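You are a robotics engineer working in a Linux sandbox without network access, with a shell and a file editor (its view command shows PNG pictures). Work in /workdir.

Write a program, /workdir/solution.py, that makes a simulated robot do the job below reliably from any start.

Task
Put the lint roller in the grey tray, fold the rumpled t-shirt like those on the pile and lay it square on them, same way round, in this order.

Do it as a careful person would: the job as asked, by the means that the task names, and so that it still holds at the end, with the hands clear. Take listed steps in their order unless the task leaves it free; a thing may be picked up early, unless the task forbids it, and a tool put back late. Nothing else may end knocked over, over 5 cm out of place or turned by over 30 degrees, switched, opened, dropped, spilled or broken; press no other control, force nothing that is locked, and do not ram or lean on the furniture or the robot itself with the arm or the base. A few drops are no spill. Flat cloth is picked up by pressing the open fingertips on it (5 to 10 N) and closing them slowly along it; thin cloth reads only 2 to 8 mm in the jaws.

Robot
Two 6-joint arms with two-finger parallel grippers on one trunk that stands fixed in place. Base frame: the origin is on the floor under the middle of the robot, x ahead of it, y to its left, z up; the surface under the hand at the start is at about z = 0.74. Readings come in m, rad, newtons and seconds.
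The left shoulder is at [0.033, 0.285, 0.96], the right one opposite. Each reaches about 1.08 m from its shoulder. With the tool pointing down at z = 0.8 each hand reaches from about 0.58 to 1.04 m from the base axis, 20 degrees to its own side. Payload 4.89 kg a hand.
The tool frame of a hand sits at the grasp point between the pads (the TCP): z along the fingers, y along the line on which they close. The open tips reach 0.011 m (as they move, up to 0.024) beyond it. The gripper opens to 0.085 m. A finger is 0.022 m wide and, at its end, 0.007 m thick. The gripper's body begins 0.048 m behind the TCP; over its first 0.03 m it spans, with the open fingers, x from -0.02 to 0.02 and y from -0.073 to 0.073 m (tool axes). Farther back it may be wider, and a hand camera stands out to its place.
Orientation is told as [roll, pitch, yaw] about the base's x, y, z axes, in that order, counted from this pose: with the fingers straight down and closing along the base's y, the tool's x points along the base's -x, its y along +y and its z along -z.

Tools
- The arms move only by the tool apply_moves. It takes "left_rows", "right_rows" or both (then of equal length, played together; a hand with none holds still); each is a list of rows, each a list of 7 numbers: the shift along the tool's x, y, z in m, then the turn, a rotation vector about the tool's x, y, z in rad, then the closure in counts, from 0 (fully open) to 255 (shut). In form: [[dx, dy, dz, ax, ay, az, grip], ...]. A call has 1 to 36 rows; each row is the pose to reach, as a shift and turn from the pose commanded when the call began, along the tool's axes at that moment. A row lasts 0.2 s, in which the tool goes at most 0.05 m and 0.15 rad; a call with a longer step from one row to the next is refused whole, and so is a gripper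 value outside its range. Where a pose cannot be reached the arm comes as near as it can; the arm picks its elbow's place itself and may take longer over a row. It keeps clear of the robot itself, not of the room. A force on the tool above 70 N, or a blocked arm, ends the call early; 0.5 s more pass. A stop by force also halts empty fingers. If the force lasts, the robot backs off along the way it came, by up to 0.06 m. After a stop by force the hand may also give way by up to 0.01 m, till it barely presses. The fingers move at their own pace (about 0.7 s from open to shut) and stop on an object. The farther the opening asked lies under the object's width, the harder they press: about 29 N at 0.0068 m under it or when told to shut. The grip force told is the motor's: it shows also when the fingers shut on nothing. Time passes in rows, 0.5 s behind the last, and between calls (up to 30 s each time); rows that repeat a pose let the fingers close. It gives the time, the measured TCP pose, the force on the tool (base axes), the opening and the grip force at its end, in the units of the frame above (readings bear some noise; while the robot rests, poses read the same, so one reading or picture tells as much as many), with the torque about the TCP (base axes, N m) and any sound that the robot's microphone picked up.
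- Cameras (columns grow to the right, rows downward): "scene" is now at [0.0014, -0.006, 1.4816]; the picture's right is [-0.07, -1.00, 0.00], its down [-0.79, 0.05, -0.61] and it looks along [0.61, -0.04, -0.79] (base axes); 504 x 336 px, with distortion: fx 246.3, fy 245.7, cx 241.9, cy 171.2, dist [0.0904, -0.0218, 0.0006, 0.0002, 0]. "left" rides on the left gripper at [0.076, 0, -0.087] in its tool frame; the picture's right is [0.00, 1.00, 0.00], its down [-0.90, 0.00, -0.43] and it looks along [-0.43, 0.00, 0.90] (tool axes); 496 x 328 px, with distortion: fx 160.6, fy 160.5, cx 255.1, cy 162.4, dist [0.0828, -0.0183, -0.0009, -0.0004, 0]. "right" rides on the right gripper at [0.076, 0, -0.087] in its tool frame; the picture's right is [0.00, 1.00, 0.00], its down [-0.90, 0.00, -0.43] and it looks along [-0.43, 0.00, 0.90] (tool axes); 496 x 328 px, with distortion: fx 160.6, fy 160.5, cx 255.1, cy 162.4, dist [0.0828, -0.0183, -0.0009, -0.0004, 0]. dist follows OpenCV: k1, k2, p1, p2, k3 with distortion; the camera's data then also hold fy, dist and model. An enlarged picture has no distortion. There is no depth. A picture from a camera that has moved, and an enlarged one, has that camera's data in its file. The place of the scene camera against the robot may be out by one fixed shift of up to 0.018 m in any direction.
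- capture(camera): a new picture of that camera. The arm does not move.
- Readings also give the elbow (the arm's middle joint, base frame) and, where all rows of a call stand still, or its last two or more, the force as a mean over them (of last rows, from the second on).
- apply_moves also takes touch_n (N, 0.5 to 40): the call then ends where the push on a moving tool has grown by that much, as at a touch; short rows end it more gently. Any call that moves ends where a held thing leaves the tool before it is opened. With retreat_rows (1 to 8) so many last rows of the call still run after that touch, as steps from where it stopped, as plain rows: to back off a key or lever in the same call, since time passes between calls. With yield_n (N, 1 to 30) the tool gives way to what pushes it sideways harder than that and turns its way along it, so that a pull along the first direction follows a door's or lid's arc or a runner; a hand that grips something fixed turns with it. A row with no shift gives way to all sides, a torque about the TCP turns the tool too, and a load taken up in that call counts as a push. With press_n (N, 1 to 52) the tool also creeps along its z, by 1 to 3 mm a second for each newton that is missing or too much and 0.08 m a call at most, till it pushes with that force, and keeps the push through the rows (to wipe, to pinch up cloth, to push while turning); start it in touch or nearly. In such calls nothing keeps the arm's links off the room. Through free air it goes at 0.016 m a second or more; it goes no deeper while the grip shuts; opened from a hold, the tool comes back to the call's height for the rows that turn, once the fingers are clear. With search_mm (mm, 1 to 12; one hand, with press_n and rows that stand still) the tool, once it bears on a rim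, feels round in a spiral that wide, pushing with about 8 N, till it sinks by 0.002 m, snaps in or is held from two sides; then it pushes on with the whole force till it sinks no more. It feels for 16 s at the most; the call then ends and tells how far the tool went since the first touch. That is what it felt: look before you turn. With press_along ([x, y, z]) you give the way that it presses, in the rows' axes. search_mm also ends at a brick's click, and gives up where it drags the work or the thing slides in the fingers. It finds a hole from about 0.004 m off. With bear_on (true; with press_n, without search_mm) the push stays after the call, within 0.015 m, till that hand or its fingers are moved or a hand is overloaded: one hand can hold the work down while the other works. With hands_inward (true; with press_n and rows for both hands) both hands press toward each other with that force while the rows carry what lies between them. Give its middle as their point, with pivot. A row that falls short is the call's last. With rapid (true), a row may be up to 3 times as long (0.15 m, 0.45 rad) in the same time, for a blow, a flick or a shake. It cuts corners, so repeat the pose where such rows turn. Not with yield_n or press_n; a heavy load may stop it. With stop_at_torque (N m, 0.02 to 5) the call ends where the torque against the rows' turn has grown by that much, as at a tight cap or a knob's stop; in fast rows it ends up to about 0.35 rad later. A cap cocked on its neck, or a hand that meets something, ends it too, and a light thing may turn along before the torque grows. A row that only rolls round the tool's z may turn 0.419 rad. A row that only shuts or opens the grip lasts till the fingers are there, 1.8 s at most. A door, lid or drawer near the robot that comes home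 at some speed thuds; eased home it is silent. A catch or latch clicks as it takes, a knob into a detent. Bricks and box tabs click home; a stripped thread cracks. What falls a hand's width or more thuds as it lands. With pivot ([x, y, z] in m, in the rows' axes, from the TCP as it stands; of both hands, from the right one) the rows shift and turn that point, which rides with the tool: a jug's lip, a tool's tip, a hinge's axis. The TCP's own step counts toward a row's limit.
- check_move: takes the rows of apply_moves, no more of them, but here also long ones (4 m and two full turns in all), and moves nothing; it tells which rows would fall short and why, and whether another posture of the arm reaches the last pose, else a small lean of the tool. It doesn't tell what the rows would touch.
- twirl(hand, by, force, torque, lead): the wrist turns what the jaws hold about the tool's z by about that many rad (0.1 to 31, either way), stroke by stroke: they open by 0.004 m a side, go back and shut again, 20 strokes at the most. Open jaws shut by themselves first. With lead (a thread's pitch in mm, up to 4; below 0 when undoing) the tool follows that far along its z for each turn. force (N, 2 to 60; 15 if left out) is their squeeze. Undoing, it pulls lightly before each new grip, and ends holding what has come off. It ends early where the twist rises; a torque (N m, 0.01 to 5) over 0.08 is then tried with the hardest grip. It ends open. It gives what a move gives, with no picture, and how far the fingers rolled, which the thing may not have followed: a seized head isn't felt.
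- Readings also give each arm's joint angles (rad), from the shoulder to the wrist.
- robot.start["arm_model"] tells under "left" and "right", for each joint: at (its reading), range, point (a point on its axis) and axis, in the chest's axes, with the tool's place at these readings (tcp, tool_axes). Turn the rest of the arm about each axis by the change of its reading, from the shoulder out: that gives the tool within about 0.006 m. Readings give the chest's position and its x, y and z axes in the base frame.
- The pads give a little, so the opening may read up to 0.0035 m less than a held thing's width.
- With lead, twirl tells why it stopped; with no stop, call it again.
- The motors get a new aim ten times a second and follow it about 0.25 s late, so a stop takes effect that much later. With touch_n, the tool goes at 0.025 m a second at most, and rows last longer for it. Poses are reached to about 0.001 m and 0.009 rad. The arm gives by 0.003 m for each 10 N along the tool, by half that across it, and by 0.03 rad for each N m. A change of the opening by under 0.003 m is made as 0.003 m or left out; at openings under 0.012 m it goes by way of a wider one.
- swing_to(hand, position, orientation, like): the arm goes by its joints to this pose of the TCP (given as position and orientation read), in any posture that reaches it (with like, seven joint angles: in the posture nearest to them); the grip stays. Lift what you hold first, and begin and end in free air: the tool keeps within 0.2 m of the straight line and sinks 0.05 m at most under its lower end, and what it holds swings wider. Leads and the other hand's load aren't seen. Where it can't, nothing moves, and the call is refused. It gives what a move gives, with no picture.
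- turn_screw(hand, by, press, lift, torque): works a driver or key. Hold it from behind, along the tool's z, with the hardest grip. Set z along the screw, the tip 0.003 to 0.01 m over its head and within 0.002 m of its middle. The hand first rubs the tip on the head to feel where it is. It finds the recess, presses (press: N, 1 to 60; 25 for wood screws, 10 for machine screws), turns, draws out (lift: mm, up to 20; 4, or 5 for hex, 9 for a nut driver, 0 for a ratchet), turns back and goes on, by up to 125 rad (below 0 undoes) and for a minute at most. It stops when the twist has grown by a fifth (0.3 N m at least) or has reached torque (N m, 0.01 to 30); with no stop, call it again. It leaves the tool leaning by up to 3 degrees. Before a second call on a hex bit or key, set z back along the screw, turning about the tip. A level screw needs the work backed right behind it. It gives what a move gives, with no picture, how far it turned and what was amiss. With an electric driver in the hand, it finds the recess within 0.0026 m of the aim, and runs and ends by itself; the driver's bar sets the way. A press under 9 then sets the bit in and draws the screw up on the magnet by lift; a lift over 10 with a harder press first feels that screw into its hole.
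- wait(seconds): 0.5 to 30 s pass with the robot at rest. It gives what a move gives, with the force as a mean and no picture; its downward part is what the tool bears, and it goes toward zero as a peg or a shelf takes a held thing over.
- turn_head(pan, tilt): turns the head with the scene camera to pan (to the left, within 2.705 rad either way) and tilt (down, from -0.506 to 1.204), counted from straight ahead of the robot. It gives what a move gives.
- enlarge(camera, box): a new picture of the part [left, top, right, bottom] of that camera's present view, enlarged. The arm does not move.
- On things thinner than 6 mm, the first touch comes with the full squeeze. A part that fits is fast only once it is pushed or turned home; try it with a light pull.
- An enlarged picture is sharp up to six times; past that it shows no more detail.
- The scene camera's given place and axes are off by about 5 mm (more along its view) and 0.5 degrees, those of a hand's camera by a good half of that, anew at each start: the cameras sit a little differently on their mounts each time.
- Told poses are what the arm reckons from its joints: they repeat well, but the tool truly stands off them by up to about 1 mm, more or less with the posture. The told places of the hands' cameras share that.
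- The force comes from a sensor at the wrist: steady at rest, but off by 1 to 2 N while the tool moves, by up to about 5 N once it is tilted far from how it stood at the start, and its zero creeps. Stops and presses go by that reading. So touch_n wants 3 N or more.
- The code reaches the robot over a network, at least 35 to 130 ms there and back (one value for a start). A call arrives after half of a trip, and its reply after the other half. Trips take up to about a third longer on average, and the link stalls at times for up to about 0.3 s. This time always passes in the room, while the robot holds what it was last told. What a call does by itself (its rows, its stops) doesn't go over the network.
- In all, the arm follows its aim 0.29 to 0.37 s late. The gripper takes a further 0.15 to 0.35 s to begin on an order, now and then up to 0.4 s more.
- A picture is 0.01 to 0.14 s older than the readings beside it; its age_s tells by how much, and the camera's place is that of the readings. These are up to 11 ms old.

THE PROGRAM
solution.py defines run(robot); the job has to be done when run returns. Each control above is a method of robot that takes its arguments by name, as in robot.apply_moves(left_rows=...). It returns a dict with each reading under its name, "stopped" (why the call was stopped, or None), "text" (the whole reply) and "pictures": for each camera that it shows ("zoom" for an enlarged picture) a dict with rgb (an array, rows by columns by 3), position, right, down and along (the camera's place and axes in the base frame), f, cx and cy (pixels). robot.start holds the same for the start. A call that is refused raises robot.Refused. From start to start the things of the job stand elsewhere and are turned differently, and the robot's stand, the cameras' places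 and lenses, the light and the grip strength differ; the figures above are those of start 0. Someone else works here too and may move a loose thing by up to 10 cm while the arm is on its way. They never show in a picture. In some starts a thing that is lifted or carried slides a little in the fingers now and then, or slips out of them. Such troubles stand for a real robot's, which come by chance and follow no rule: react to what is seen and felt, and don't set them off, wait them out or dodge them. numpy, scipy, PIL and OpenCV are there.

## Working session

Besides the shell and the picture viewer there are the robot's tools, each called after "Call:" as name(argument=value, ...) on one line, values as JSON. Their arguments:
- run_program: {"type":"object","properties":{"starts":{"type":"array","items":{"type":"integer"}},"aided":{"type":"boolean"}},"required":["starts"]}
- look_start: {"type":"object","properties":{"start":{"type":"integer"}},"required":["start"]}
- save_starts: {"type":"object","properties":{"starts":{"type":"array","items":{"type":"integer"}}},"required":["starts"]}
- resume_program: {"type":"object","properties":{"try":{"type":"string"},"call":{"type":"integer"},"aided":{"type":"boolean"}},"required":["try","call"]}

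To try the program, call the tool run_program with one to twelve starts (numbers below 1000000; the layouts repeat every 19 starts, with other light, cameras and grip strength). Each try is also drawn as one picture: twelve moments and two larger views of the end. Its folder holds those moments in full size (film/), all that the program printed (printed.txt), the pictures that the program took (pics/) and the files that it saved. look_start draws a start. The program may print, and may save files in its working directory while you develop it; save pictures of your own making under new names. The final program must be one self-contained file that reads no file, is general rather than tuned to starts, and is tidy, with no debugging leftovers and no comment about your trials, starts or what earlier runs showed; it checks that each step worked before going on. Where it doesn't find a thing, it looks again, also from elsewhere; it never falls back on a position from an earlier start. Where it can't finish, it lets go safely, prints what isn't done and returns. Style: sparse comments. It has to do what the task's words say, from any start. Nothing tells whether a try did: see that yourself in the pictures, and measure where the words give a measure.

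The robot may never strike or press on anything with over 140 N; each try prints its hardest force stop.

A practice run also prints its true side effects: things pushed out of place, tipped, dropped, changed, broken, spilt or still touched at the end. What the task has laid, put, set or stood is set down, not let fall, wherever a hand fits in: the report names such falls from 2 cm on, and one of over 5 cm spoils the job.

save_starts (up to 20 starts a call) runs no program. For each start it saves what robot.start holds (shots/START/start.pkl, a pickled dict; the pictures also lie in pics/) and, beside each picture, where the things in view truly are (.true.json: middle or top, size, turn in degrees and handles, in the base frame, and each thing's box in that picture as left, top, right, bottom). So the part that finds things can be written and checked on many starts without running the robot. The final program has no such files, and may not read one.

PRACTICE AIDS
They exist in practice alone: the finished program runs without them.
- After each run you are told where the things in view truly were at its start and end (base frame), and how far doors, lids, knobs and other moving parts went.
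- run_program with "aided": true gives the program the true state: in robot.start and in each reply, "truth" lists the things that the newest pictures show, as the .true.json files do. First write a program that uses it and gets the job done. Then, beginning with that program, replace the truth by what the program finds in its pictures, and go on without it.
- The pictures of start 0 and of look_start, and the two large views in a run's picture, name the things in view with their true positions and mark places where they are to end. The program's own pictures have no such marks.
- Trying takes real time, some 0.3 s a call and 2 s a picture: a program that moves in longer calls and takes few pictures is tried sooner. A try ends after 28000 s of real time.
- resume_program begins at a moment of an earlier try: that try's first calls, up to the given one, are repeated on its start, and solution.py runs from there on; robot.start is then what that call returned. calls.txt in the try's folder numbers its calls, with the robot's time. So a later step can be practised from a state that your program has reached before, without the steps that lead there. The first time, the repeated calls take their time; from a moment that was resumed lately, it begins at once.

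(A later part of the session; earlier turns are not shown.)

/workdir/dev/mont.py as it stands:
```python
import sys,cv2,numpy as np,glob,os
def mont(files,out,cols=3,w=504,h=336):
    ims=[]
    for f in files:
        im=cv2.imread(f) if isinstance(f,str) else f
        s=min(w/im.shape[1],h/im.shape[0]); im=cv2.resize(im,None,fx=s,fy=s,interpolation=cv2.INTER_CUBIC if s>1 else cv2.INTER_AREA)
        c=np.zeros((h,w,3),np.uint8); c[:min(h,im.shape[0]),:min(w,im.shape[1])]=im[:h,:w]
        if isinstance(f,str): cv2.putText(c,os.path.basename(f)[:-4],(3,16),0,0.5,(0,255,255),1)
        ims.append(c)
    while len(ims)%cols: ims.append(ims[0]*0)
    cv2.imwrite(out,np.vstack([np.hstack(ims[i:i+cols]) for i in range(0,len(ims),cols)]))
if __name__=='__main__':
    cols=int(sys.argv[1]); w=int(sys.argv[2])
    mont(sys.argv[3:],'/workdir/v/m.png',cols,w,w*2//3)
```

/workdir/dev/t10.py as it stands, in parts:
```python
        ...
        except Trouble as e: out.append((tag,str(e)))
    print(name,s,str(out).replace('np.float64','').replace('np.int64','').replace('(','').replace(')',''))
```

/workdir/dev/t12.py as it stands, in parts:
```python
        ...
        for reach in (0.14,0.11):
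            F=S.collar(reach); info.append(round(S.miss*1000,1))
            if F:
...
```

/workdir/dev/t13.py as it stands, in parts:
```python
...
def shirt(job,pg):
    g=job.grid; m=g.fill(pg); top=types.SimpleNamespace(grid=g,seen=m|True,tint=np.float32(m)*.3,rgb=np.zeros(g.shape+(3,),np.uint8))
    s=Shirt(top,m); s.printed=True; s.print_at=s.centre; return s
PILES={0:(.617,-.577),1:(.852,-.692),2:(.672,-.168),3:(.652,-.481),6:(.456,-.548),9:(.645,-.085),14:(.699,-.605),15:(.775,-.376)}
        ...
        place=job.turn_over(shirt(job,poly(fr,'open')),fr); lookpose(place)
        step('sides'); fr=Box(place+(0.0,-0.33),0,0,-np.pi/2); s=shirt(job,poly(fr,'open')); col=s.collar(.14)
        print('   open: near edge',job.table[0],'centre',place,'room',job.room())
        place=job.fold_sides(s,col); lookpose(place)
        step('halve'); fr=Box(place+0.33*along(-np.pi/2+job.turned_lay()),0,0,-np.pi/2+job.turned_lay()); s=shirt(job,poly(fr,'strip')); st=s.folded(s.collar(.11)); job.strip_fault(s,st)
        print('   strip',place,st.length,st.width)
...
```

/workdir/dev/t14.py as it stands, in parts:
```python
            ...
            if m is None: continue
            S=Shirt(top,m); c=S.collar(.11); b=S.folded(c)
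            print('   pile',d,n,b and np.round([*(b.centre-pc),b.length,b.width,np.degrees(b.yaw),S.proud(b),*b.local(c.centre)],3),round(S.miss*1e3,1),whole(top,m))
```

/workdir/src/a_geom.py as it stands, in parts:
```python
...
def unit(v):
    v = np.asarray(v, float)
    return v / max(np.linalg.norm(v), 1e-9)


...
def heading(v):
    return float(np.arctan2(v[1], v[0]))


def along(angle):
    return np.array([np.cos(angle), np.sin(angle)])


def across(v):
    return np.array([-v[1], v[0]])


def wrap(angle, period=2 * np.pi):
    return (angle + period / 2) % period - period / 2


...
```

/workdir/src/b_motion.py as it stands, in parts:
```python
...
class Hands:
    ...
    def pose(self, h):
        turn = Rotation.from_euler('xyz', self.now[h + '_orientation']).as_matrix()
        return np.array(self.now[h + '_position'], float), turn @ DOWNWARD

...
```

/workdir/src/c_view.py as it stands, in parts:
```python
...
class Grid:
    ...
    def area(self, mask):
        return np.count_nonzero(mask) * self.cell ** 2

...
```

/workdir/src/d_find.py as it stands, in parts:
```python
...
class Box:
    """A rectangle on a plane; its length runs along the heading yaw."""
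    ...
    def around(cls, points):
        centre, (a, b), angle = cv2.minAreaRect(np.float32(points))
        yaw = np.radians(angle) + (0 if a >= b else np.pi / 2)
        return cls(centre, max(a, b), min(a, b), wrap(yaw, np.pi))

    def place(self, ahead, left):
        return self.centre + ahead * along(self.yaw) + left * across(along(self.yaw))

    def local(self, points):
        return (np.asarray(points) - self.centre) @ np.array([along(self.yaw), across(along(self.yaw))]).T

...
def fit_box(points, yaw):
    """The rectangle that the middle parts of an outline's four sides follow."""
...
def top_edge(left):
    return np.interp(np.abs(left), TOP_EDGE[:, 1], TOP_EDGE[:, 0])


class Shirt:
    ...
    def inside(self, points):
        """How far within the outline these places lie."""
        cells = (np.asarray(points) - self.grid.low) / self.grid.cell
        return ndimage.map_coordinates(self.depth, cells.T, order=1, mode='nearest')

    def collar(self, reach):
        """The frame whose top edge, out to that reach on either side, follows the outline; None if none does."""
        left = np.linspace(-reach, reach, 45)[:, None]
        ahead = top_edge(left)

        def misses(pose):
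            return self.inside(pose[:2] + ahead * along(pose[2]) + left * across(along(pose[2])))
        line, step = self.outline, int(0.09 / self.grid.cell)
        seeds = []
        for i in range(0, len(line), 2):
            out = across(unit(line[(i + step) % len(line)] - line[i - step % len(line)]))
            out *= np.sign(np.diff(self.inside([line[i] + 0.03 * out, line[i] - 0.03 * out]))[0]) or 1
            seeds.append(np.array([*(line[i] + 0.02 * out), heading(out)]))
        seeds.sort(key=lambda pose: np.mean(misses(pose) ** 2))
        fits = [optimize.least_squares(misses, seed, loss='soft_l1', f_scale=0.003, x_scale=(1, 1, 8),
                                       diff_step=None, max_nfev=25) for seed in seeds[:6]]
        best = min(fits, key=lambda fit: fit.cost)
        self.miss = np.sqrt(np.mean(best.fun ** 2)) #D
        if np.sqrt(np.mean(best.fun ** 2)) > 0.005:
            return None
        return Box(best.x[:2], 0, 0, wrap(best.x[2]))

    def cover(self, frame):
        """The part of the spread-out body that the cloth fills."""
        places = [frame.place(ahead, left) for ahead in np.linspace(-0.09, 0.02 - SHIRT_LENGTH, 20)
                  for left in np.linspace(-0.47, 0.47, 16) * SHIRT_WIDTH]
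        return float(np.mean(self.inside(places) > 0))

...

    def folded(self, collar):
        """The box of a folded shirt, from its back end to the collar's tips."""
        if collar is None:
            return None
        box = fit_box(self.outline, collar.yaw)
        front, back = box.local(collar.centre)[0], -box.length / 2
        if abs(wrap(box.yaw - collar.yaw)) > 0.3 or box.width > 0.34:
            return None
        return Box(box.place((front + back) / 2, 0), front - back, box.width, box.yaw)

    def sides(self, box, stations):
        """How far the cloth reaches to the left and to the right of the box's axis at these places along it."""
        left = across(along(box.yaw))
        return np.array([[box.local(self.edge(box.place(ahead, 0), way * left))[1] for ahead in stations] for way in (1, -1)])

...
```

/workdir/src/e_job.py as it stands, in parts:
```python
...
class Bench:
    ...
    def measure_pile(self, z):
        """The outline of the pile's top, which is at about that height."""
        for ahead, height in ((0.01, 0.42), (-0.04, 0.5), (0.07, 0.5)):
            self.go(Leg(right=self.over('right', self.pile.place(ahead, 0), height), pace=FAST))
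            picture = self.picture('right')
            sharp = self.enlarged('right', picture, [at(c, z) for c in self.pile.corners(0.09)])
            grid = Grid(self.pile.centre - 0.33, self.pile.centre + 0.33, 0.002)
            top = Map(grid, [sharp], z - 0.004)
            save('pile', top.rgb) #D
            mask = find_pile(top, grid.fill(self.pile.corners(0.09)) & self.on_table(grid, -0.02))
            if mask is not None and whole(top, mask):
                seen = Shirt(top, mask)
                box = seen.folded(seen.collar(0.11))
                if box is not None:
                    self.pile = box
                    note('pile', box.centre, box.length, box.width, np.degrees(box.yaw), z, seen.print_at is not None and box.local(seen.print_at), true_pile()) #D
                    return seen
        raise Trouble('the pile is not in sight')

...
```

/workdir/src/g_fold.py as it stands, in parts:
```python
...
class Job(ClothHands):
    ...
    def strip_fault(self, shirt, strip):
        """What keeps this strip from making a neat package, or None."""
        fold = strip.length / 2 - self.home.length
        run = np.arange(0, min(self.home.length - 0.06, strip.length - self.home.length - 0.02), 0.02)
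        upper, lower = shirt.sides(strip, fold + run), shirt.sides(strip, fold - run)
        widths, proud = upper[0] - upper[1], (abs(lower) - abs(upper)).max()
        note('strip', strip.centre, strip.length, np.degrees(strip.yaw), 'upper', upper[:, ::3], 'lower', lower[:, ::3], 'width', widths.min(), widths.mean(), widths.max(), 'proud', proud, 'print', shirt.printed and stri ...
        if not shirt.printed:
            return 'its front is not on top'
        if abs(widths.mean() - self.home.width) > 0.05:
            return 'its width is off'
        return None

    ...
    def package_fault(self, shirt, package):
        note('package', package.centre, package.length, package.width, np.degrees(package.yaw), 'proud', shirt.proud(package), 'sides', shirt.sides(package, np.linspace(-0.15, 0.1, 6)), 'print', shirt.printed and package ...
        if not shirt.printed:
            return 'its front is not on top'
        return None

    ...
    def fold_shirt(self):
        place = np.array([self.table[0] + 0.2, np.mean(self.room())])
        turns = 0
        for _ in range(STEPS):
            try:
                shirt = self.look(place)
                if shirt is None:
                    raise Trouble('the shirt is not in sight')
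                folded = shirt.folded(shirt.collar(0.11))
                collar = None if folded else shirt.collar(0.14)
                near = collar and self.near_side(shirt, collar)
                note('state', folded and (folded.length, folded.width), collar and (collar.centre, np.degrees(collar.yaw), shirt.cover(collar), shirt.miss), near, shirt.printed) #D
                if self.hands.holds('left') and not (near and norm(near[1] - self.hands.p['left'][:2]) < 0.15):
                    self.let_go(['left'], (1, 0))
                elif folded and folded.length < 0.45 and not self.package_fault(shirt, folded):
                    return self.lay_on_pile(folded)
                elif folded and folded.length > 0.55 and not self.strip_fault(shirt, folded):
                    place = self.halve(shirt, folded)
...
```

View /workdir/v/m.png

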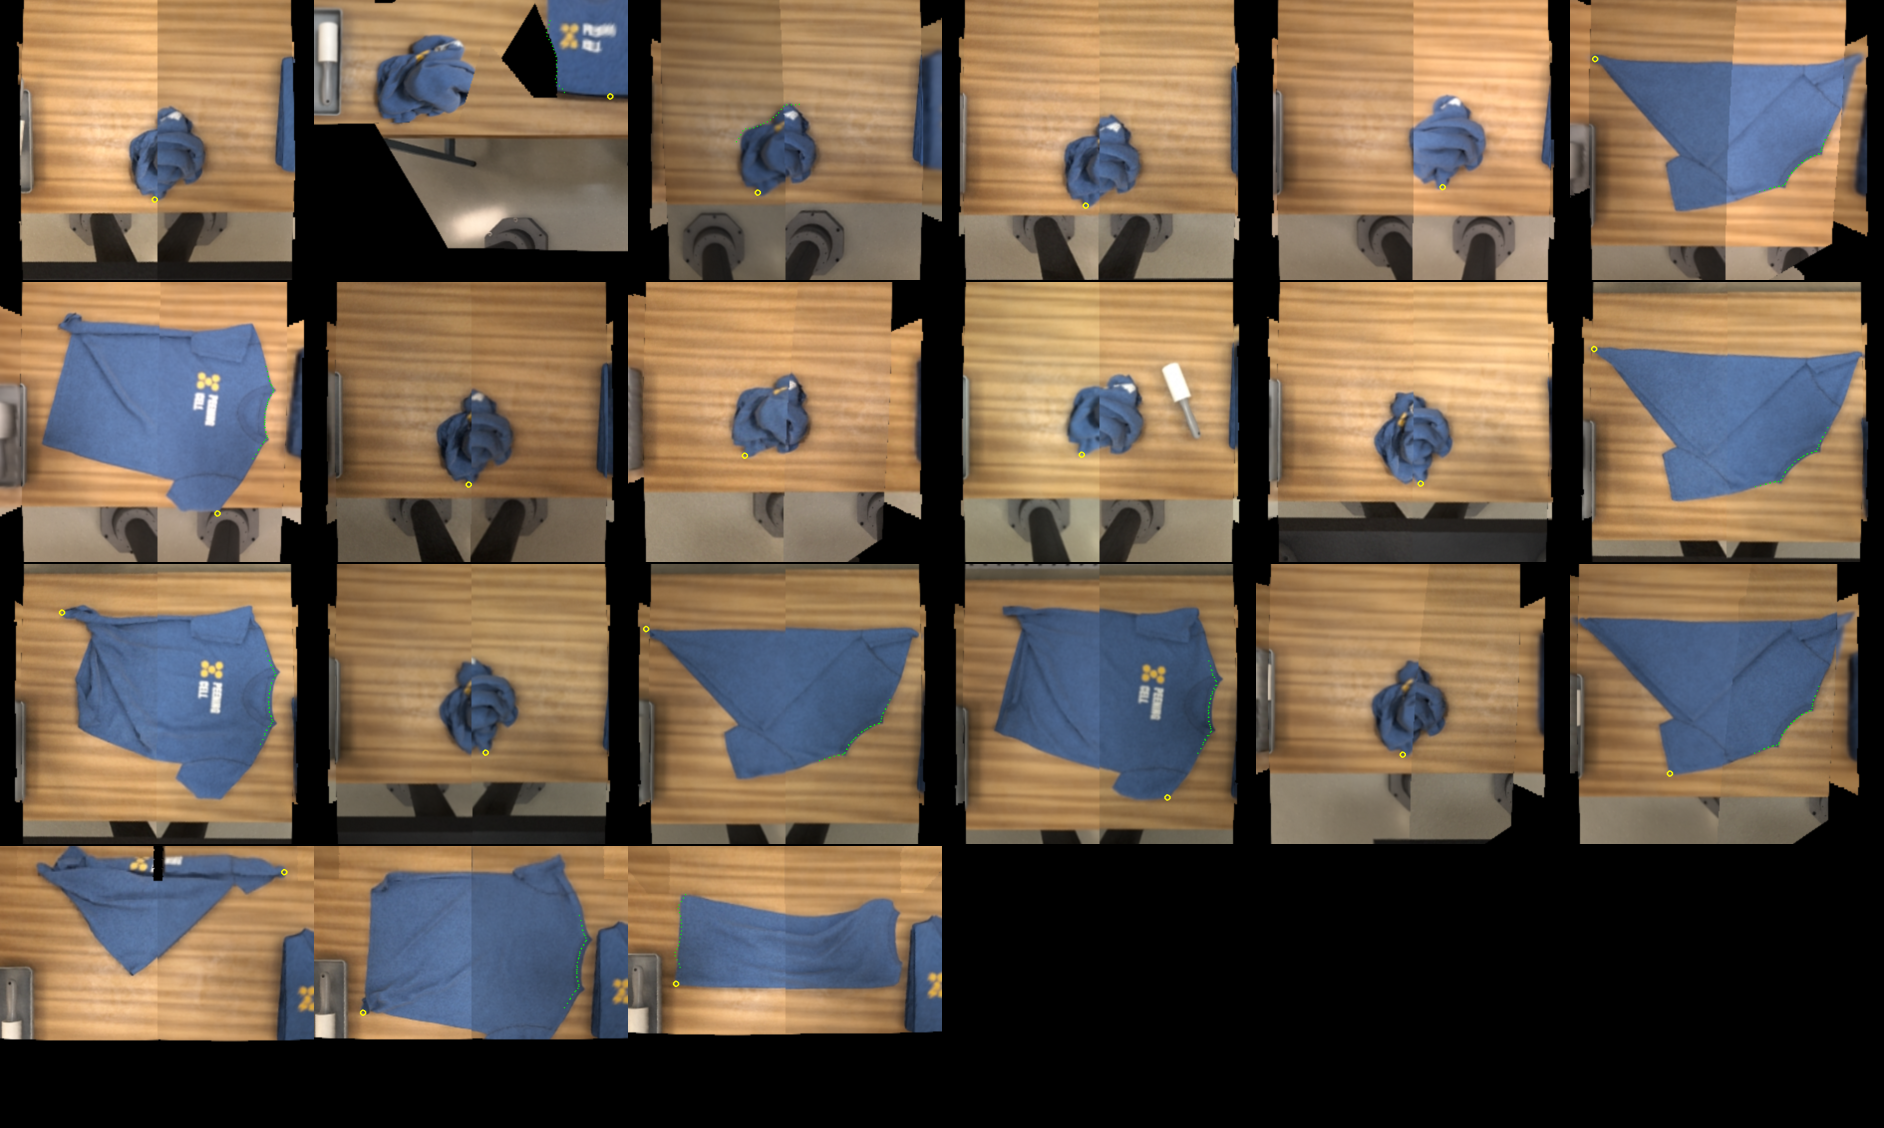

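```bash
cd /workdir; python3 - <<'EOF'
s=open('src/d_find.py').read()
a=s.index('    def collar(self, reach):'); b=s.index('    def cover(self')
s=s[:a]+'''    def fit_collar(self, seeds, reach, most):
        """The frame whose top edge, out to that reach on either side, follows the outline; None if none does."""
        left = np.linspace(-reach, reach, 45)[:, None]
        ahead = top_edge(left)

        def misses(pose):
            return self.inside(pose[:2] + ahead * along(pose[2]) + left * across(along(pose[2])))
        seeds = sorted(seeds, key=lambda pose: np.mean(misses(pose) ** 2))[:6]
        fits = [optimize.least_squares(misses, seed, loss='soft_l1', f_scale=0.003, x_scale=(1, 1, 8), max_nfev=25)
                for seed in seeds]
        best = min(fits, key=lambda fit: fit.cost)
        self.miss = np.sqrt(np.mean(best.fun ** 2)) #D
        if np.sqrt(np.mean(best.fun ** 2)) > most:
            return None
        return Box(best.x[:2], 0, 0, wrap(best.x[2]))

    def collar(self):
        line, step = self.outline, int(0.09 / self.grid.cell)
        seeds = []
        for i in range(0, len(line), 2):
            out = across(unit(line[(i + step) % len(line)] - line[i - step % len(line)]))
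            out *= np.sign(np.diff(self.inside([line[i] + 0.03 * out, line[i] - 0.03 * out]))[0]) or 1
            seeds.append(np.array([*(line[i] + 0.02 * out), heading(out)]))
        return self.fit_collar(seeds, 0.14, 0.005)

'''+s[b:]
a=s.index('    def folded(self'); b=s.index('    def sides(self')
s=s[:a]+'''    def folded(self):
        """The box of a folded shirt, from its back end to the collar's tips; None if it is not folded."""
        box = Box.around(self.outline)
        if not 0.2 < box.width < 0.38 or self.grid.area(self.mask) < 0.77 * box.length * box.width:
            return None
        box = fit_box(self.outline, box.yaw)
        ways = (1, -1) if box.length < 0.5 or not self.printed else (np.sign(box.local(self.print_at)[0]),)
        collar = self.fit_collar([np.array([*box.place(way * (box.length / 2 + 0.012), left), heading(way * along(box.yaw))])
                                  for way in ways for left in (-0.02, 0, 0.02)], 0.1, 0.008)
        if collar is None or abs(wrap(box.yaw - collar.yaw, np.pi)) > 0.35:
            return None
        box.yaw = collar.yaw + wrap(box.yaw - collar.yaw, np.pi)
        (front, self.collar_left), back = box.local(collar.centre), -box.length / 2
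        return Box(box.place((front + back) / 2, 0), front - back, box.width, box.yaw)

'''+s[b:]
open('src/d_find.py','w').write(s)
s=open('src/e_job.py').read().replace("seen.folded(seen.collar(0.11))","seen.folded()"); open('src/e_job.py','w').write(s)
s=open('src/g_fold.py').read().replace("shirt.folded(shirt.collar(0.11))","shirt.folded()").replace("shirt.collar(0.14)","shirt.collar()").replace("package.local(shirt.collar(0.11).centre)","shirt.collar_left").replace("shirt.printed and strip.local(shirt.print_at))","shirt.printed and strip.local(shirt.print_at), 'collar', shirt.collar_left, shirt.miss)"); open('src/g_fold.py','w').write(s)
t=open('dev/t13.py').read().replace("s.folded(s.collar(.11))","s.folded()").replace("s.collar(.14)","s.collar()").replace("s.print_at=s.centre","s.print_at=pg[:41].mean(0)"); open('dev/t13.py','w').write(t)
t=open('dev/t14.py').read().replace("c=S.collar(.11); b=S.folded(c)","b=S.folded()").replace("*b.local(c.centre)","S.collar_left"); open('dev/t14.py','w').write(t)
t=open('dev/t12.py').read().replace("F=S.collar(reach); info.append(round(S.miss*1000,1))","S.miss=0; F=S.collar() if reach>.12 else S.folded(); info.append(round(S.miss*1000,1))"); open('dev/t12.py','w').write(t)
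EOF
python3 dev/t12.py | sed 's/np.float64//g'; python3 dev/t14.py | grep -A1 pile | cut -c1-150 | head -8;  python3 dev/t13.py p 0 1 9 | cut -c1-150; cat dev/p.py; python3 dev/build.py dev/p.py
```

```text
runs/011_start0 29 [(14.4), 0] False 0.13
runs/011_start1 32 [(5.8), 0] True 0.07
runs/011_start1 38 [(13.7), 0] False 0.08
runs/011_start12 29 [(13.8), 0] False 0.04
runs/011_start15 29 [(14.8), (8.0)] False 0.07
runs/011_start15 71 [(1.5), -139, 0.61, 0] False 0.05
runs/011_start15 90 [(1.2), -98, 0.89, 0] True 0.05
runs/011_start17 29 [(15.0), 0] False 0.04
runs/011_start2 29 [(14.7), 0] False 0.04
runs/011_start5 29 [(15.6), 0] False 0.04
runs/011_start6 29 [(14.5), 0] False 0.04
runs/011_start6 73 [(1.8), -141, 0.62, 0] False 0.04
runs/011_start6 91 [(2.4), -94, 0.79, 0] True 0.04
runs/011_start8 29 [(11.9), 0] False 0.03
runs/011_start8 75 [(1.6), -139, 0.62, 0] False 0.05
runs/011_start8 94 [(3.7), -97, 0.89, 0] True 0.04
runs/011_start9 32 [(15.0), 0] False 0.04
runs/011_start9 75 [(1.4), -134, 0.63, 0] False 0.04
runs/009_start0 46 [(5.2), 0] False 0.04
runs/009_start0 65 [(1.7), -99, 0.92, 0] False 0.04
runs/009_start0 81 [(6.8), (3.8), 88, 0.23] False 0.08
   pile runs/011_start0 10 [-3.000e-03 -4.000e-03  3.500e-01  2.730e-01 -1.957e+00  3.000e-03
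  1.000e-03] 1.8 True
--
   pile runs/011_start1 16 [ 1.800e-02  1.000e-03  3.080e-01  2.730e-01 -2.066e+00  5.000e-03
 -0.000e+00] 1.8 False
--
   pile runs/011_start12 10 [-4.000e-03 -3.000e-03  3.480e-01  2.710e-01  1.808e+00  4.000e-03
  1.000e-03] 1.9 True
===== 0
   shake 60.1
   turn 22.5
   open: near edge 0.32000000000000006 centre [ 0.68  -0.045] room (np.float64(-0.4268316236041334), np.float64(0.305))
   sides 22.8
   strip [ 0.58       -0.07091581] 0.6627125143601825 0.2729999997512742
   halve 22.1
   pack [0.6665     0.07316838] 0.3530945134434052 0.2729999252515863 goal [ 0.617 -0.297] 0.6
   pile 33.5
   home 11.0
   pile [0. 0.]
clock 172.0 98
===== 1
   shake 61.1
   turn 23.1
   open: near edge 0.5700000000000001 centre [ 0.79  -0.095] room (np.float64(-0.5418316236041334), np.float64(0.255))
   sides 22.8
   strip [ 0.755 -0.125] 0.6602010296569419 0.2729999999644347
   halve 22.3
   pack [0.7965     0.07816838] 0.3531040004246524 0.27599996908719765 goal [ 0.772 -0.292] 1.2
   pile 35.7
   home 12.6
   pile [0. 0.]
clock 177.59999999999994 98
===== 9
   shake 60.3
   turn 21.7
   open: near edge 0.37 centre [0.63       0.43516838] room (np.float64(0.06516837639586653), np.float64(0.855))
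   sides 22.8
   strip [0.66670349 0.44410268] 0.66120470051231 0.2740390466099196
   halve 22.1
   pack [0.6665     0.28516838] 0.35370229565244327 0.27599999981713286 goal [ 0.645 -0.085] 0.6
   pile 23.8
   home 0.0
   pile [0. 0.]
clock 150.7 87
import os, re
START = int(re.search(r'start(\d+)', os.getcwd()).group(1)) if 'start' in os.getcwd() else 0
STEPS, LIMIT = 12, 170
TAPER, SKEW, STRETCH, LONGER = 0.022, 0.6, 0.012, 0.0
KEEP = START not in (0, 5, 6, 12, 7)
INSET = 0.013
TENSION = 2.5
FOLD_TENSION = 4.0 if START % 3 else 3.0
SCOOP = START in (0, 1, 3, 6, 9, 14, 17)
```

Call:
run_program(starts=[0,1,2,3,5,6,7,9,12,14,15,17], aided=true)

```text
start 0: the program ran to its end; ended at 395 s after 218 calls; force stops 0; side effects: none; picture: runs/014_start0/film.png
truly, at the start (base frame, m): lint roller middle [0.689, -0.331, 0.766], turned -161.0 degrees; grey tray top [0.535, 0.2, 0.744], turned 0.0 degrees; blue work t-shirt middle [0.496, -0.105, 0.781], its own corners (two of the hem, then the upper outer ends) [[0.36, -0.061, 0.742], [0.496, -0.086, 0.741], [0.41, -0.182, 0.743], [0.426, -0.026, 0.741]], the middle of its top edge [0.636, -0.114, 0.749], 13% lying open; grey tray middle [0.535, 0.2, 0.755], turned 0.0 degrees; folded blue t-shirt middle [0.617, -0.577, 0.769], turned -92.0 degrees; folded blue t-shirt middle [0.634, -0.576, 0.749], turned -95.0 degrees
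truly, at the end (base frame, m): lint roller middle [0.541, 0.193, 0.77], turned 179.0 degrees; grey tray top [0.535, 0.198, 0.744], turned 0.0 degrees; blue work t-shirt middle [0.599, -0.539, 0.786], its own corners (two of the hem, then the upper outer ends) [[0.747, -0.388, 0.742], [0.729, -0.737, 0.769], [0.739, -0.629, 0.784], [0.674, -0.444, 0.793]], the middle of its top edge [0.777, -0.48, 0.78], 34% lying open; grey tray middle [0.535, 0.198, 0.755], turned 0.0 degrees; folded blue t-shirt middle [0.601, -0.565, 0.769], turned -95.0 degrees; folded blue t-shirt middle [0.619, -0.568, 0.749], turned -97.0 degrees

start 1: the program ran to its end; ended at 207 s after 107 calls; force stops 0; side effects: ww tray was pushed out of place; picture: runs/014_start1/film.png
truly, at the start (base frame, m): lint roller middle [0.811, -0.42, 0.766], turned 7.0 degrees; grey tray top [0.785, 0.15, 0.744], turned 0.0 degrees; blue work t-shirt middle [0.728, -0.142, 0.781], its own corners (two of the hem, then the upper outer ends) [[0.601, -0.076, 0.742], [0.731, -0.124, 0.741], [0.63, -0.203, 0.743], [0.673, -0.052, 0.741]], the middle of its top edge [0.865, -0.174, 0.749], 13% lying open; grey tray middle [0.785, 0.15, 0.755], turned 0.0 degrees
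truly, at the end (base frame, m): lint roller middle [0.773, 0.307, 0.77], turned 0.0 degrees; grey tray top [0.786, 0.333, 0.744], turned -1.0 degrees; blue work t-shirt middle [0.973, -0.088, 0.752], its own corners (two of the hem, then the upper outer ends) [[0.881, -0.282, 0.762], [1.077, -0.437, 0.75], [0.875, -0.035, 0.774], [0.784, 0.112, 0.748]], the middle of its top edge [1.089, 0.207, 0.757], 47% lying open
Trying the shirt again: stopped in row 10 (left hand): the held thing left the tool; the commanded pose is now the measured one
Trying the shirt again: stopped in row 12 (left hand): the arm was blocked (arm near the other arm); the commanded pose is now the measured one

start 2: the program ran to its end; ended at 383 s after 200 calls; force stops 0; side effects: ww tray was pushed out of place; picture: runs/014_start2/film.png
truly, at the start (base frame, m): lint roller middle [0.65, 0.101, 0.766], turned -21.0 degrees; grey tray top [0.635, 0.7, 0.744], turned 0.0 degrees; blue work t-shirt middle [0.643, 0.406, 0.781], its own corners (two of the hem, then the upper outer ends) [[0.533, 0.496, 0.742], [0.65, 0.423, 0.741], [0.535, 0.366, 0.743], [0.608, 0.504, 0.741]], the middle of its top edge [0.77, 0.346, 0.749], 13% lying open; folded blue t-shirt middle [0.672, -0.168, 0.769], turned -88.0 degrees; folded blue t-shirt middle [0.689, -0.162, 0.749], turned -91.0 degrees; grey tray middle [0.635, 0.7, 0.755], turned 0.0 degrees
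truly, at the end (base frame, m): lint roller middle [0.63, 0.854, 0.77], turned -1.0 degrees; grey tray top [0.634, 0.862, 0.744], turned 0.0 degrees; blue work t-shirt middle [0.649, 0.168, 0.753], its own corners (two of the hem, then the upper outer ends) [[0.791, 0.351, 0.742], [0.762, 0.042, 0.741], [0.793, 0.047, 0.741], [0.703, 0.258, 0.749]], the middle of its top edge [0.812, 0.12, 0.742], 33% lying open
Trying the shirt again: the right hand cannot reach [0.98 0.13 0.79]
Trying the shirt again: the left hand does not hold the shirt
Trying the shirt again: the left hand does not hold the shirt
Trying the shirt again: the right hand does not hold the shirt
Trying the shirt again: a move fell short

start 3: the program ran to its end; ended at 361 s after 187 calls; force stops 0; side effects: ww tray was pushed out of place; picture: runs/014_start3/film.png
truly, at the start (base frame, m): lint roller middle [0.685, -0.221, 0.766], turned 8.0 degrees; grey tray top [0.585, 0.35, 0.744], turned 0.0 degrees; blue work t-shirt middle [0.539, 0.032, 0.781], its own corners (two of the hem, then the upper outer ends) [[0.415, 0.104, 0.742], [0.543, 0.05, 0.741], [0.439, -0.025, 0.743], [0.488, 0.124, 0.741]], the middle of its top edge [0.674, -0.006, 0.749], 13% lying open; grey tray middle [0.585, 0.35, 0.755], turned 0.0 degrees; folded blue t-shirt middle [0.652, -0.481, 0.769], turned -95.0 degrees
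truly, at the end (base frame, m): lint roller middle [0.576, 0.51, 0.77], turned 0.0 degrees; grey tray top [0.585, 0.512, 0.744], turned 0.0 degrees; blue work t-shirt middle [0.627, -0.453, 0.788], its own corners (two of the hem, then the upper outer ends) [[0.796, -0.36, 0.787], [0.735, -0.592, 0.794], [0.7, -0.509, 0.784], [0.753, -0.384, 0.787]], the middle of its top edge [0.795, -0.478, 0.781], 33% lying open; folded blue t-shirt middle [0.659, -0.44, 0.749], turned -100.0 degrees; folded blue t-shirt middle [0.642, -0.446, 0.769], turned -98.0 degrees; grey tray middle [0.585, 0.512, 0.755], turned 0.0 degrees
Trying the shirt again: stopped in row 3 (left hand): the held thing left the tool; the commanded pose is now the measured one

start 5: the program ran to its end; ended at 349 s after 191 calls; force stops 0; side effects: ww tray was pushed out of place; ww pile was pushed out of place; picture: runs/014_start5/film.png
truly, at the start (base frame, m): lint roller middle [0.789, -0.33, 0.766], turned -22.0 degrees; grey tray top [0.635, 0.2, 0.744], turned 0.0 degrees; blue work t-shirt middle [0.665, -0.124, 0.781], its own corners (two of the hem, then the upper outer ends) [[0.56, -0.028, 0.742], [0.673, -0.107, 0.741], [0.555, -0.158, 0.743], [0.635, -0.023, 0.741]], the middle of its top edge [0.789, -0.19, 0.749], 13% lying open; grey tray middle [0.635, 0.2, 0.755], turned 0.0 degrees
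truly, at the end (base frame, m): lint roller middle [0.633, 0.356, 0.77], turned 0.0 degrees; grey tray top [0.635, 0.363, 0.744], turned 0.0 degrees; blue work t-shirt middle [0.711, -0.574, 0.788], its own corners (two of the hem, then the upper outer ends) [[0.875, -0.441, 0.783], [0.857, -0.713, 0.783], [0.848, -0.677, 0.784], [0.779, -0.527, 0.785]], the middle of its top edge [0.879, -0.52, 0.779], 32% lying open; folded blue t-shirt middle [0.7, -0.598, 0.769], turned -97.0 degrees; folded blue t-shirt middle [0.711, -0.51, 0.749], turned -101.0 degrees; grey tray middle [0.635, 0.363, 0.755], turned 0.0 degrees
Trying the lint roller again: the lint roller is no longer there

start 6: the program ran to its end; ended at 280 s after 141 calls; force stops 0; side effects: ww tray was pushed out of place; picture: runs/014_start6/film.png
truly, at the start (base frame, m): lint roller middle [0.5, -0.269, 0.766], turned 17.0 degrees; grey tray top [0.435, 0.3, 0.744], turned 0.0 degrees; blue work t-shirt middle [0.417, 0.005, 0.781], its own corners (two of the hem, then the upper outer ends) [[0.275, -0.008, 0.742], [0.41, 0.022, 0.741], [0.369, -0.099, 0.743], [0.322, 0.051, 0.741]], the middle of its top edge [0.549, 0.053, 0.749], 13% lying open; grey tray middle [0.435, 0.3, 0.755], turned 0.0 degrees
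truly, at the end (base frame, m): lint roller middle [0.436, 0.461, 0.77], turned 0.0 degrees; grey tray top [0.434, 0.463, 0.744], turned 0.0 degrees; blue work t-shirt middle [0.566, -0.039, 0.772], its own corners (two of the hem, then the upper outer ends) [[0.561, 0.069, 0.757], [0.757, -0.136, 0.778], [0.538, -0.012, 0.757], [0.405, 0.008, 0.747]], the middle of its top edge [0.491, -0.178, 0.744], 21% lying open
Trying the shirt again: stopped in row 8 (right hand): the held thing left the tool; the commanded pose is now the measured one
Trying the shirt again: stopped in row 1 (left hand): the held thing left the tool; the commanded pose is now the measured one

start 7: the program ran to its end; ended at 294 s after 160 calls; force stops 0; side effects: ww tray was pushed out of place; picture: runs/014_start7/film.png
truly, at the start (base frame, m): lint roller middle [0.594, -0.213, 0.766], turned -22.0 degrees; grey tray top [0.585, 0.35, 0.744], turned 0.0 degrees; blue work t-shirt middle [0.568, 0.07, 0.781], its own corners (two of the hem, then the upper outer ends) [[0.441, 0.136, 0.742], [0.571, 0.088, 0.741], [0.47, 0.009, 0.743], [0.513, 0.16, 0.741]], the middle of its top edge [0.705, 0.038, 0.749], 13% lying open; grey tray middle [0.585, 0.35, 0.755], turned 0.0 degrees; folded blue t-shirt middle [0.679, -0.485, 0.769], turned -80.0 degrees; folded blue t-shirt middle [0.693, -0.469, 0.749], turned -83.0 degrees
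truly, at the end (base frame, m): lint roller middle [0.588, 0.509, 0.77], turned 0.0 degrees; grey tray top [0.585, 0.513, 0.744], turned 0.0 degrees; blue work t-shirt middle [0.61, -0.062, 0.769], its own corners (two of the hem, then the upper outer ends) [[0.519, -0.033, 0.743], [0.654, -0.043, 0.742], [0.607, -0.028, 0.786], [0.425, -0.032, 0.741]], the middle of its top edge [0.65, -0.024, 0.741], 21% lying open
Trying the shirt again: stopped in row 23 (right hand): the held thing left the tool; the commanded pose is now the measured one
Trying the shirt again: stopped in row 11 (left hand): the held thing left the tool; the commanded pose is now the measured one

start 9: the program ran to its end; ended at 318 s after 165 calls; force stops 2, the hardest at 70 N; side effects: ww pile was pushed out of place; ww tray was pushed out of place; picture: runs/014_start9/film.png
truly, at the start (base frame, m): lint roller middle [0.542, 0.239, 0.766], turned -5.0 degrees; grey tray top [0.585, 0.75, 0.744], turned 0.0 degrees; blue work t-shirt middle [0.565, 0.439, 0.781], its own corners (two of the hem, then the upper outer ends) [[0.425, 0.468, 0.742], [0.563, 0.458, 0.741], [0.488, 0.353, 0.743], [0.488, 0.51, 0.741]], the middle of its top edge [0.705, 0.445, 0.749], 13% lying open; folded blue t-shirt middle [0.645, -0.085, 0.769], turned -88.0 degrees; folded blue t-shirt middle [0.662, -0.079, 0.749], turned -91.0 degrees; grey tray middle [0.585, 0.75, 0.755], turned 0.0 degrees
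truly, at the end (base frame, m): lint roller middle [0.585, 0.909, 0.77], turned 0.0 degrees; grey tray top [0.584, 0.914, 0.744], turned 0.0 degrees; blue work t-shirt middle [0.658, 0.272, 0.752], its own corners (two of the hem, then the upper outer ends) [[0.783, 0.393, 0.744], [0.782, 0.132, 0.746], [0.797, 0.21, 0.745], [0.743, 0.313, 0.745]], the middle of its top edge [0.827, 0.304, 0.742], 32% lying open; folded blue t-shirt middle [0.699, -0.026, 0.769], turned -89.0 degrees; folded blue t-shirt middle [0.705, -0.036, 0.749], turned -93.0 degrees
Trying the shirt again: the left hand does not hold the shirt
Trying the shirt again: stopped in row 4 (left hand): the force on the tool passed its limit at 70 N (the readings are from after the stop); the commanded pose is now the measured one
Trying the shirt again: stopped in row 4 (left hand): the force on the tool passed its limit at 70 N (the readings are from after the stop); the commanded pose is now the measured one
Trying the shirt again: stopped in row 7 (right hand): the held thing left the tool; the commanded pose is now the measured one

start 12: the program ran to its end; ended at 217 s after 113 calls; force stops 0; side effects: ww tray was pushed out of place; picture: runs/014_start12/film.png
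truly, at the start (base frame, m): lint roller middle [0.744, -0.318, 0.766], turned -8.0 degrees; grey tray top [0.585, 0.25, 0.744], turned 0.0 degrees; blue work t-shirt middle [0.529, -0.064, 0.781], its own corners (two of the hem, then the upper outer ends) [[0.399, -0.004, 0.742], [0.532, -0.045, 0.741], [0.434, -0.13, 0.743], [0.47, 0.023, 0.741]], the middle of its top edge [0.667, -0.089, 0.749], 13% lying open; grey tray middle [0.585, 0.25, 0.755], turned 0.0 degrees; folded blue t-shirt middle [0.656, -0.59, 0.769], turned -88.0 degrees; folded blue t-shirt middle [0.673, -0.584, 0.749], turned -91.0 degrees
truly, at the end (base frame, m): lint roller middle [0.582, 0.404, 0.77], turned 0.0 degrees; grey tray top [0.584, 0.41, 0.744], turned 0.0 degrees; blue work t-shirt middle [0.902, -0.01, 0.746], its own corners (two of the hem, then the upper outer ends) [[0.672, -0.023, 0.742], [0.929, 0.314, 0.742], [0.739, 0.241, 0.75], [0.986, -0.403, 0.75]], the middle of its top edge [0.74, -0.135, 0.742], 54% lying open
Trying the lint roller again: stopped in row 9 (right hand): the held thing left the tool; the commanded pose is now the measured one

start 14: the program ran to its end; ended at 353 s after 219 calls; force stops 0; side effects: ww tray was pushed out of place; ww pile was pushed out of place; picture: runs/014_start14/film.png
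truly, at the start (base frame, m): lint roller middle [0.844, -0.266, 0.766], turned -15.0 degrees; grey tray top [0.685, 0.25, 0.744], turned 0.0 degrees; blue work t-shirt middle [0.636, -0.054, 0.781], its own corners (two of the hem, then the upper outer ends) [[0.496, -0.023, 0.742], [0.634, -0.035, 0.741], [0.558, -0.139, 0.743], [0.559, 0.018, 0.741]], the middle of its top edge [0.776, -0.049, 0.749], 13% lying open; grey tray middle [0.685, 0.25, 0.755], turned 0.0 degrees; folded blue t-shirt middle [0.699, -0.605, 0.769], turned -88.0 degrees; folded blue t-shirt middle [0.716, -0.599, 0.749], turned -90.0 degrees
truly, at the end (base frame, m): lint roller middle [0.688, 0.398, 0.77], turned 0.0 degrees; grey tray top [0.685, 0.411, 0.744], turned 0.0 degrees; blue work t-shirt middle [0.67, 0.151, 0.752], its own corners (two of the hem, then the upper outer ends) [[0.817, 0.274, 0.759], [0.816, 0.049, 0.746], [0.789, 0.123, 0.745], [0.732, 0.187, 0.745]], the middle of its top edge [0.84, 0.151, 0.742], 30% lying open; folded blue t-shirt middle [0.669, -0.128, 0.769], turned -95.0 degrees; folded blue t-shirt middle [0.709, -0.159, 0.749], turned -87.0 degrees
Trying the lint roller again: stopped in row 9 (right hand): the held thing left the tool; the commanded pose is now the measured one
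Trying the shirt again: the pile is not in sight

start 15: the program ran to its end; ended at 208 s after 105 calls; force stops 0; side effects: ww tray was pushed out of place; picture: runs/014_start15/film.png
truly, at the start (base frame, m): lint roller middle [0.696, -0.122, 0.766], turned 18.0 degrees; grey tray top [0.685, 0.45, 0.744], turned 0.0 degrees; blue work t-shirt middle [0.692, 0.06, 0.781], its own corners (two of the hem, then the upper outer ends) [[0.553, 0.092, 0.742], [0.691, 0.079, 0.741], [0.612, -0.024, 0.743], [0.616, 0.133, 0.741]], the middle of its top edge [0.832, 0.063, 0.749], 13% lying open; grey tray middle [0.685, 0.45, 0.755], turned 0.0 degrees
truly, at the end (base frame, m): lint roller middle [0.683, 0.612, 0.77], turned 0.0 degrees; grey tray top [0.685, 0.616, 0.744], turned 0.0 degrees; blue work t-shirt middle [1.002, 0.161, 0.753], its own corners (two of the hem, then the upper outer ends) [[0.763, 0.136, 0.742], [1.056, -0.111, 0.747], [0.934, -0.009, 0.741], [1.047, 0.499, 0.741]], the middle of its top edge [1.013, 0.166, 0.762], 34% lying open

start 17: the program ran to its end; ended at 276 s after 152 calls; force stops 0; side effects: ww tray was pushed out of place; picture: runs/014_start17/film.png
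truly, at the start (base frame, m): lint roller middle [0.594, -0.272, 0.766], turned -169.0 degrees; grey tray top [0.585, 0.25, 0.744], turned 0.0 degrees; blue work t-shirt middle [0.55, -0.038, 0.781], its own corners (two of the hem, then the upper outer ends) [[0.41, -0.009, 0.742], [0.548, -0.02, 0.741], [0.473, -0.124, 0.743], [0.472, 0.033, 0.741]], the middle of its top edge [0.69, -0.031, 0.749], 13% lying open; grey tray middle [0.585, 0.25, 0.755], turned 0.0 degrees; folded blue t-shirt middle [0.606, -0.546, 0.769], turned -91.0 degrees; folded blue t-shirt middle [0.623, -0.544, 0.749], turned -94.0 degrees
truly, at the end (base frame, m): lint roller middle [0.588, 0.418, 0.77], turned -179.0 degrees; grey tray top [0.585, 0.419, 0.744], turned 0.0 degrees; blue work t-shirt middle [0.809, 0.007, 0.745], its own corners (two of the hem, then the upper outer ends) [[1.039, -0.36, 0.761], [0.62, -0.342, 0.746], [0.467, 0.192, 0.743], [0.895, 0.178, 0.748]], the middle of its top edge [0.834, 0.3, 0.742], 82% lying open
```

```bash
cd /workdir; for s in 0 3 5; do echo == $s; ls runs/014_start$s | tr '\n' ' '; grep -E "^# (state|strip|package|laid|pile|TROUBLE|CRASH|goal|scoop|lean|line|target|end)|Error|Trouble" runs/014_start$s/log.txt | cut -c1-520; done; python3 dev/mont.py 6 320 runs/014_start0/d*_top.png runs/014_start0/d*_pile.png
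```

```text
== 0
calls.txt d003_survey.png d009_pile.png d011_tray.png d024_tray.png d031_tray.png d034_top.png d044_top.png d053_top.png d067_top.png d077_top.png d086_top.png d105_top.png d124_top.png d141_top.png d156_top.png d164_pile.png d179_pile.png d186_pile.png d193_pile.png d200_pile.png d208_pile.png d211_tray.png d218_tray.png film film.png log.txt pics printed.txt replies.pkl solution.py # pile [0.614 -0.580] 0.351 0.274 -1.912 0.778 [-0.018 0.030] [[[0.617 -0.577 0.769] -92] [[0.634 -0.576 0.749] -95]]
# state None None None False
# state None None None False
# state None [[0.622 -0.317] -135.6 0.613 0.002] [-1.000 [0.931 0.317] left right] False
# state None [[0.805 -0.399] -84.18 0.881 0.004] [-1.000 [0.559 0.245] left right] True
# line [0.470 -0.054] 0.591 0.000
# state [0.678 0.275] None None True
# strip [0.580 -0.061] 0.678 -92.17 upper [[0.142 0.141 0.141 0.140 0.130] [-0.138 -0.139 -0.139 -0.138 -0.138]] lower [[0.142 0.143 0.141 0.144 0.139] [-0.138 -0.140 -0.140 -0.140 -0.144]] width 0.262 0.276 0.283 proud 0.013 print [0.137 0.012] collar 0.003 0.002
# target [0.665 0.062]
# state [0.359 0.330] None None True
# package [0.667 0.055] 0.359 0.330 0.788 proud 0.018 sides [[0.149 0.154 0.165 0.174 0.182 0.173] [-0.143 -0.156 -0.162 -0.175 -0.179 -0.176]] print [-0.025 0.019] collar 0.029
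# goal [0.614 -0.300] 0.600
# pile [0.613 -0.301] 0.351 0.271 0.726 0.778 [-0.018 0.031] [[[0.616 -0.296 0.769] -90] [[0.633 -0.299 0.749] -92]]
# lean 0.800
# scoop {left:[-2.800 -1.400 0.400], right:[1.500 0.700 0.200]}
# scooped {left:[10.8 1.800 [-2.300 -1.500 1.300]], right:[9.200 0.000 [0.900 0.400 0.100]]}
# pile [0.602 -0.302] 0.346 0.341 -89.9 0.794 [-0.033 -0.028] [[[0.616 -0.296 0.769] -90] [[0.633 -0.299 0.749] -92]]
# laid [-0.011 -0.001] 0.346 0.341 -90.63 proud 0.059 {name:blue work t-shirt, centre:[0.604 -0.294 0.787], corners:[[0.428 -0.153 0.787] [0.432 -0.437 0.795] [0.739 -0.489 0.755] [0.763 -0.136 0.776]], top_z:0.815, own_corners:[[0.763 -0.136 0.776] [0.735 -0.484 0.743] [0.749 -0.387 0.784] [0.677 -0.195 0.790]], lies_open:0.360, neck:[0.776 -0.242 0.782]}
# pile [0.604 -0.289] 0.352 0.344 91.75 0.794 [0.029 0.026] [[[0.616 -0.296 0.769] -90] [[0.633 -0.299 0.749] -92]]
# pile [0.604 -0.301] 0.351 0.341 -89.47 0.794 [-0.053 -0.029] [[[0.616 -0.296 0.769] -90] [[0.633 -0.299 0.749] -92]]
# pile [0.616 -0.289] 0.357 0.331 2.178 0.794 [-0.035 0.054] [[[0.616 -0.296 0.769] -90] [[0.633 -0.299 0.749] -92]]
# pile [0.603 -0.559] 0.355 0.328 -2.768 0.794 [-0.035 0.055] [[[0.601 -0.565 0.769] -95] [[0.619 -0.568 0.749] -97]]
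# end real 4200 cpu 7.299
== 3
calls.txt d003_survey.png d009_pile.png d011_tray.png d023_tray.png d030_tray.png d033_top.png d044_top.png d054_top.png d066_top.png d076_top.png d086_top.png d103_top.png d107_top.png d128_top.png d145_top.png d159_top.png d167_pile.png d182_pile.png film film.png log.txt pics printed.txt replies.pkl solution.py # pile [0.647 -0.475] 0.349 0.273 -5.304 0.779 [-0.018 0.030] [[[0.652 -0.481 0.769] -95] [[0.668 -0.484 0.749] -98]]
# state None None None False
# TROUBLE stopped in row 3 (left hand): the held thing left the tool; the commanded pose is now the measured one
# state None None None False
# state None [[0.624 0.294] 139.8 0.662 0.001] [1.000 [0.970 -0.301] right left] False
# state None [[0.625 0.279] 139.7 0.634 0.002] [1.000 [0.994 -0.325] right left] False
# state None [[0.829 0.358] 86.02 0.875 0.003] [1.000 [0.589 -0.283] right left] True
# line [0.470 0.027] 0.579 0.000
# state [0.660 0.280] None None True
# strip [0.576 0.036] 0.660 91.77 upper [[0.140 0.141 0.139 0.143 0.147] [-0.147 -0.145 -0.144 -0.140 -0.136]] lower [[0.140 0.141 0.140 0.142 0.144] [-0.147 -0.148 -0.143 -0.138 -0.136]] width 0.280 0.284 0.287 proud 0.004 print [0.149 0.034] collar -0.002 0.003
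# target [0.665 0.097]
# state [0.355 0.332] None None True
# package [0.665 0.103] 0.355 0.332 -1.500 proud 0.027 sides [[0.140 0.147 0.155 0.171 0.184 0.191] [-0.161 -0.160 -0.165 -0.169 -0.174 -0.176]] print [-0.018 0.029] collar -0.010
# goal [0.627 -0.275] 0.600
# pile [0.633 -0.266] 0.349 0.270 -2.527 0.779 [-0.017 0.031] [[[0.638 -0.272 0.769] -93] [[0.655 -0.280 0.749] -95]]
# lean 0.800
# scoop {left:[1.100 1.700 0.500], right:[1.300 -0.800 -0.800]}
# scooped {left:[9.400 0.000 [1.300 2.300 0.900]], right:[10.4 4.300 [0.900 -0.300 0.400]]}
# pile [0.627 -0.268] 0.349 0.332 -4.286 0.795 [-0.023 0.030] [[[0.638 -0.272 0.769] -93] [[0.655 -0.280 0.749] -95]]
# laid [-0.006 -0.002] 0.349 0.332 -1.758 proud 0.045 {name:blue work t-shirt, centre:[0.623 -0.276 0.788], corners:[[0.444 -0.418 0.795] [0.755 -0.454 0.801] [0.765 -0.105 0.766] [0.464 -0.133 0.790]], top_z:0.812, own_corners:[[0.784 -0.169 0.790] [0.742 -0.405 0.795] [0.701 -0.325 0.784] [0.743 -0.197 0.788]], lies_open:0.330, neck:[0.792 -0.287 0.781]}
# CRASH Traceback (most recent call last):
    raise Trouble(self.now['stopped'] or 'a move fell short')
<run_path>.Trouble: stopped in row 3 (right hand): the held thing left the tool; the commanded pose is now the measured one
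# end real 3925 cpu 6.463
== 5
calls.txt d003_survey.png d009_pile.png d011_tray.png d020_tray.png d033_tray.png d040_tray.png d043_top.png d054_top.png d063_top.png d082_top.png d103_top.png d121_top.png d135_top.png d143_pile.png d159_pile.png d167_pile.png d170_pile.png d177_pile.png d184_pile.png d191_pile.png film film.png log.txt pics printed.txt replies.pkl solution.py # pile [0.735 -0.629] 0.352 0.274 -0.363 0.778 [-0.019 0.029] [[[0.735 -0.635 0.769] -90] [[0.752 -0.631 0.749] -93]]
# TROUBLE the lint roller is no longer there
# state None None None False
# state None [[0.732 -0.336] -136 0.625 0.001] [-1.000 [1.045 0.305] left right] False
# state None [[0.896 -0.406] -88.51 0.847 0.002] [-1.000 [0.691 0.257] left right] True
# line [0.487 -0.063] 0.589 0.000
# state [0.671 0.277] None None True
# strip [0.592 -0.070] 0.671 -91.49 upper [[0.139 0.141 0.142 0.144 0.143] [-0.138 -0.139 -0.139 -0.142 -0.147]] lower [[0.139 0.138 0.136 0.138 0.145] [-0.138 -0.139 -0.141 -0.139 -0.141]] width 0.277 0.282 0.290 proud 0.016 print [0.137 0.013] collar 0.001 0.002
# target [0.666 0.110]
# state [0.351 0.319] None None True
# package [0.659 0.106] 0.351 0.319 2.897 proud 0.030 sides [[0.148 0.152 0.161 0.162 0.168 0.172] [-0.132 -0.141 -0.149 -0.161 -0.172 -0.184]] print [-0.027 0.031] collar 0.008
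# goal [0.659 -0.249] 0.600
# pile [0.673 -0.242] 0.352 0.272 1.835 0.778 [-0.018 0.031] [[[0.672 -0.246 0.769] -88] [[0.689 -0.247 0.749] -90]]
# pile [0.674 -0.238] 0.349 0.332 1.244 0.794 [-0.034 0.039] [[[0.672 -0.247 0.769] -88] [[0.689 -0.247 0.749] -90]]
# laid [0.001 0.004] 0.349 0.332 -0.592 proud 0.045 {name:blue work t-shirt, centre:[0.665 -0.245 0.787], corners:[[0.493 -0.095 0.790] [0.509 -0.378 0.793] [0.801 -0.436 0.751] [0.816 -0.082 0.760]], top_z:0.810, own_corners:[[0.824 -0.111 0.786] [0.825 -0.380 0.783] [0.811 -0.346 0.784] [0.728 -0.197 0.784]], lies_open:0.340, neck:[0.829 -0.207 0.783]}
# pile [0.695 -0.578] 0.383 0.340 -98.47 0.794 [-0.032 -0.022] []
# pile [0.697 -0.572] 0.375 0.342 -99.49 0.794 [-0.032 -0.020] [[[0.700 -0.598 0.769] -97] [[0.711 -0.510 0.749] -101]]
# pile [0.700 -0.570] 0.372 0.348 -100.3 0.794 [-0.038 -0.019] [[[0.700 -0.598 0.769] -97] [[0.711 -0.510 0.749] -101]]
# pile [0.707 -0.559] 0.358 0.353 -9.128 0.794 [-0.020 0.037] [[[0.700 -0.598 0.769] -97] [[0.711 -0.510 0.749] -101]]
# CRASH Traceback (most recent call last):
    raise Trouble('the pile is not back in its place')
<run_path>.Trouble: the pile is not back in its place
# end real 3656 cpu 6.765
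```

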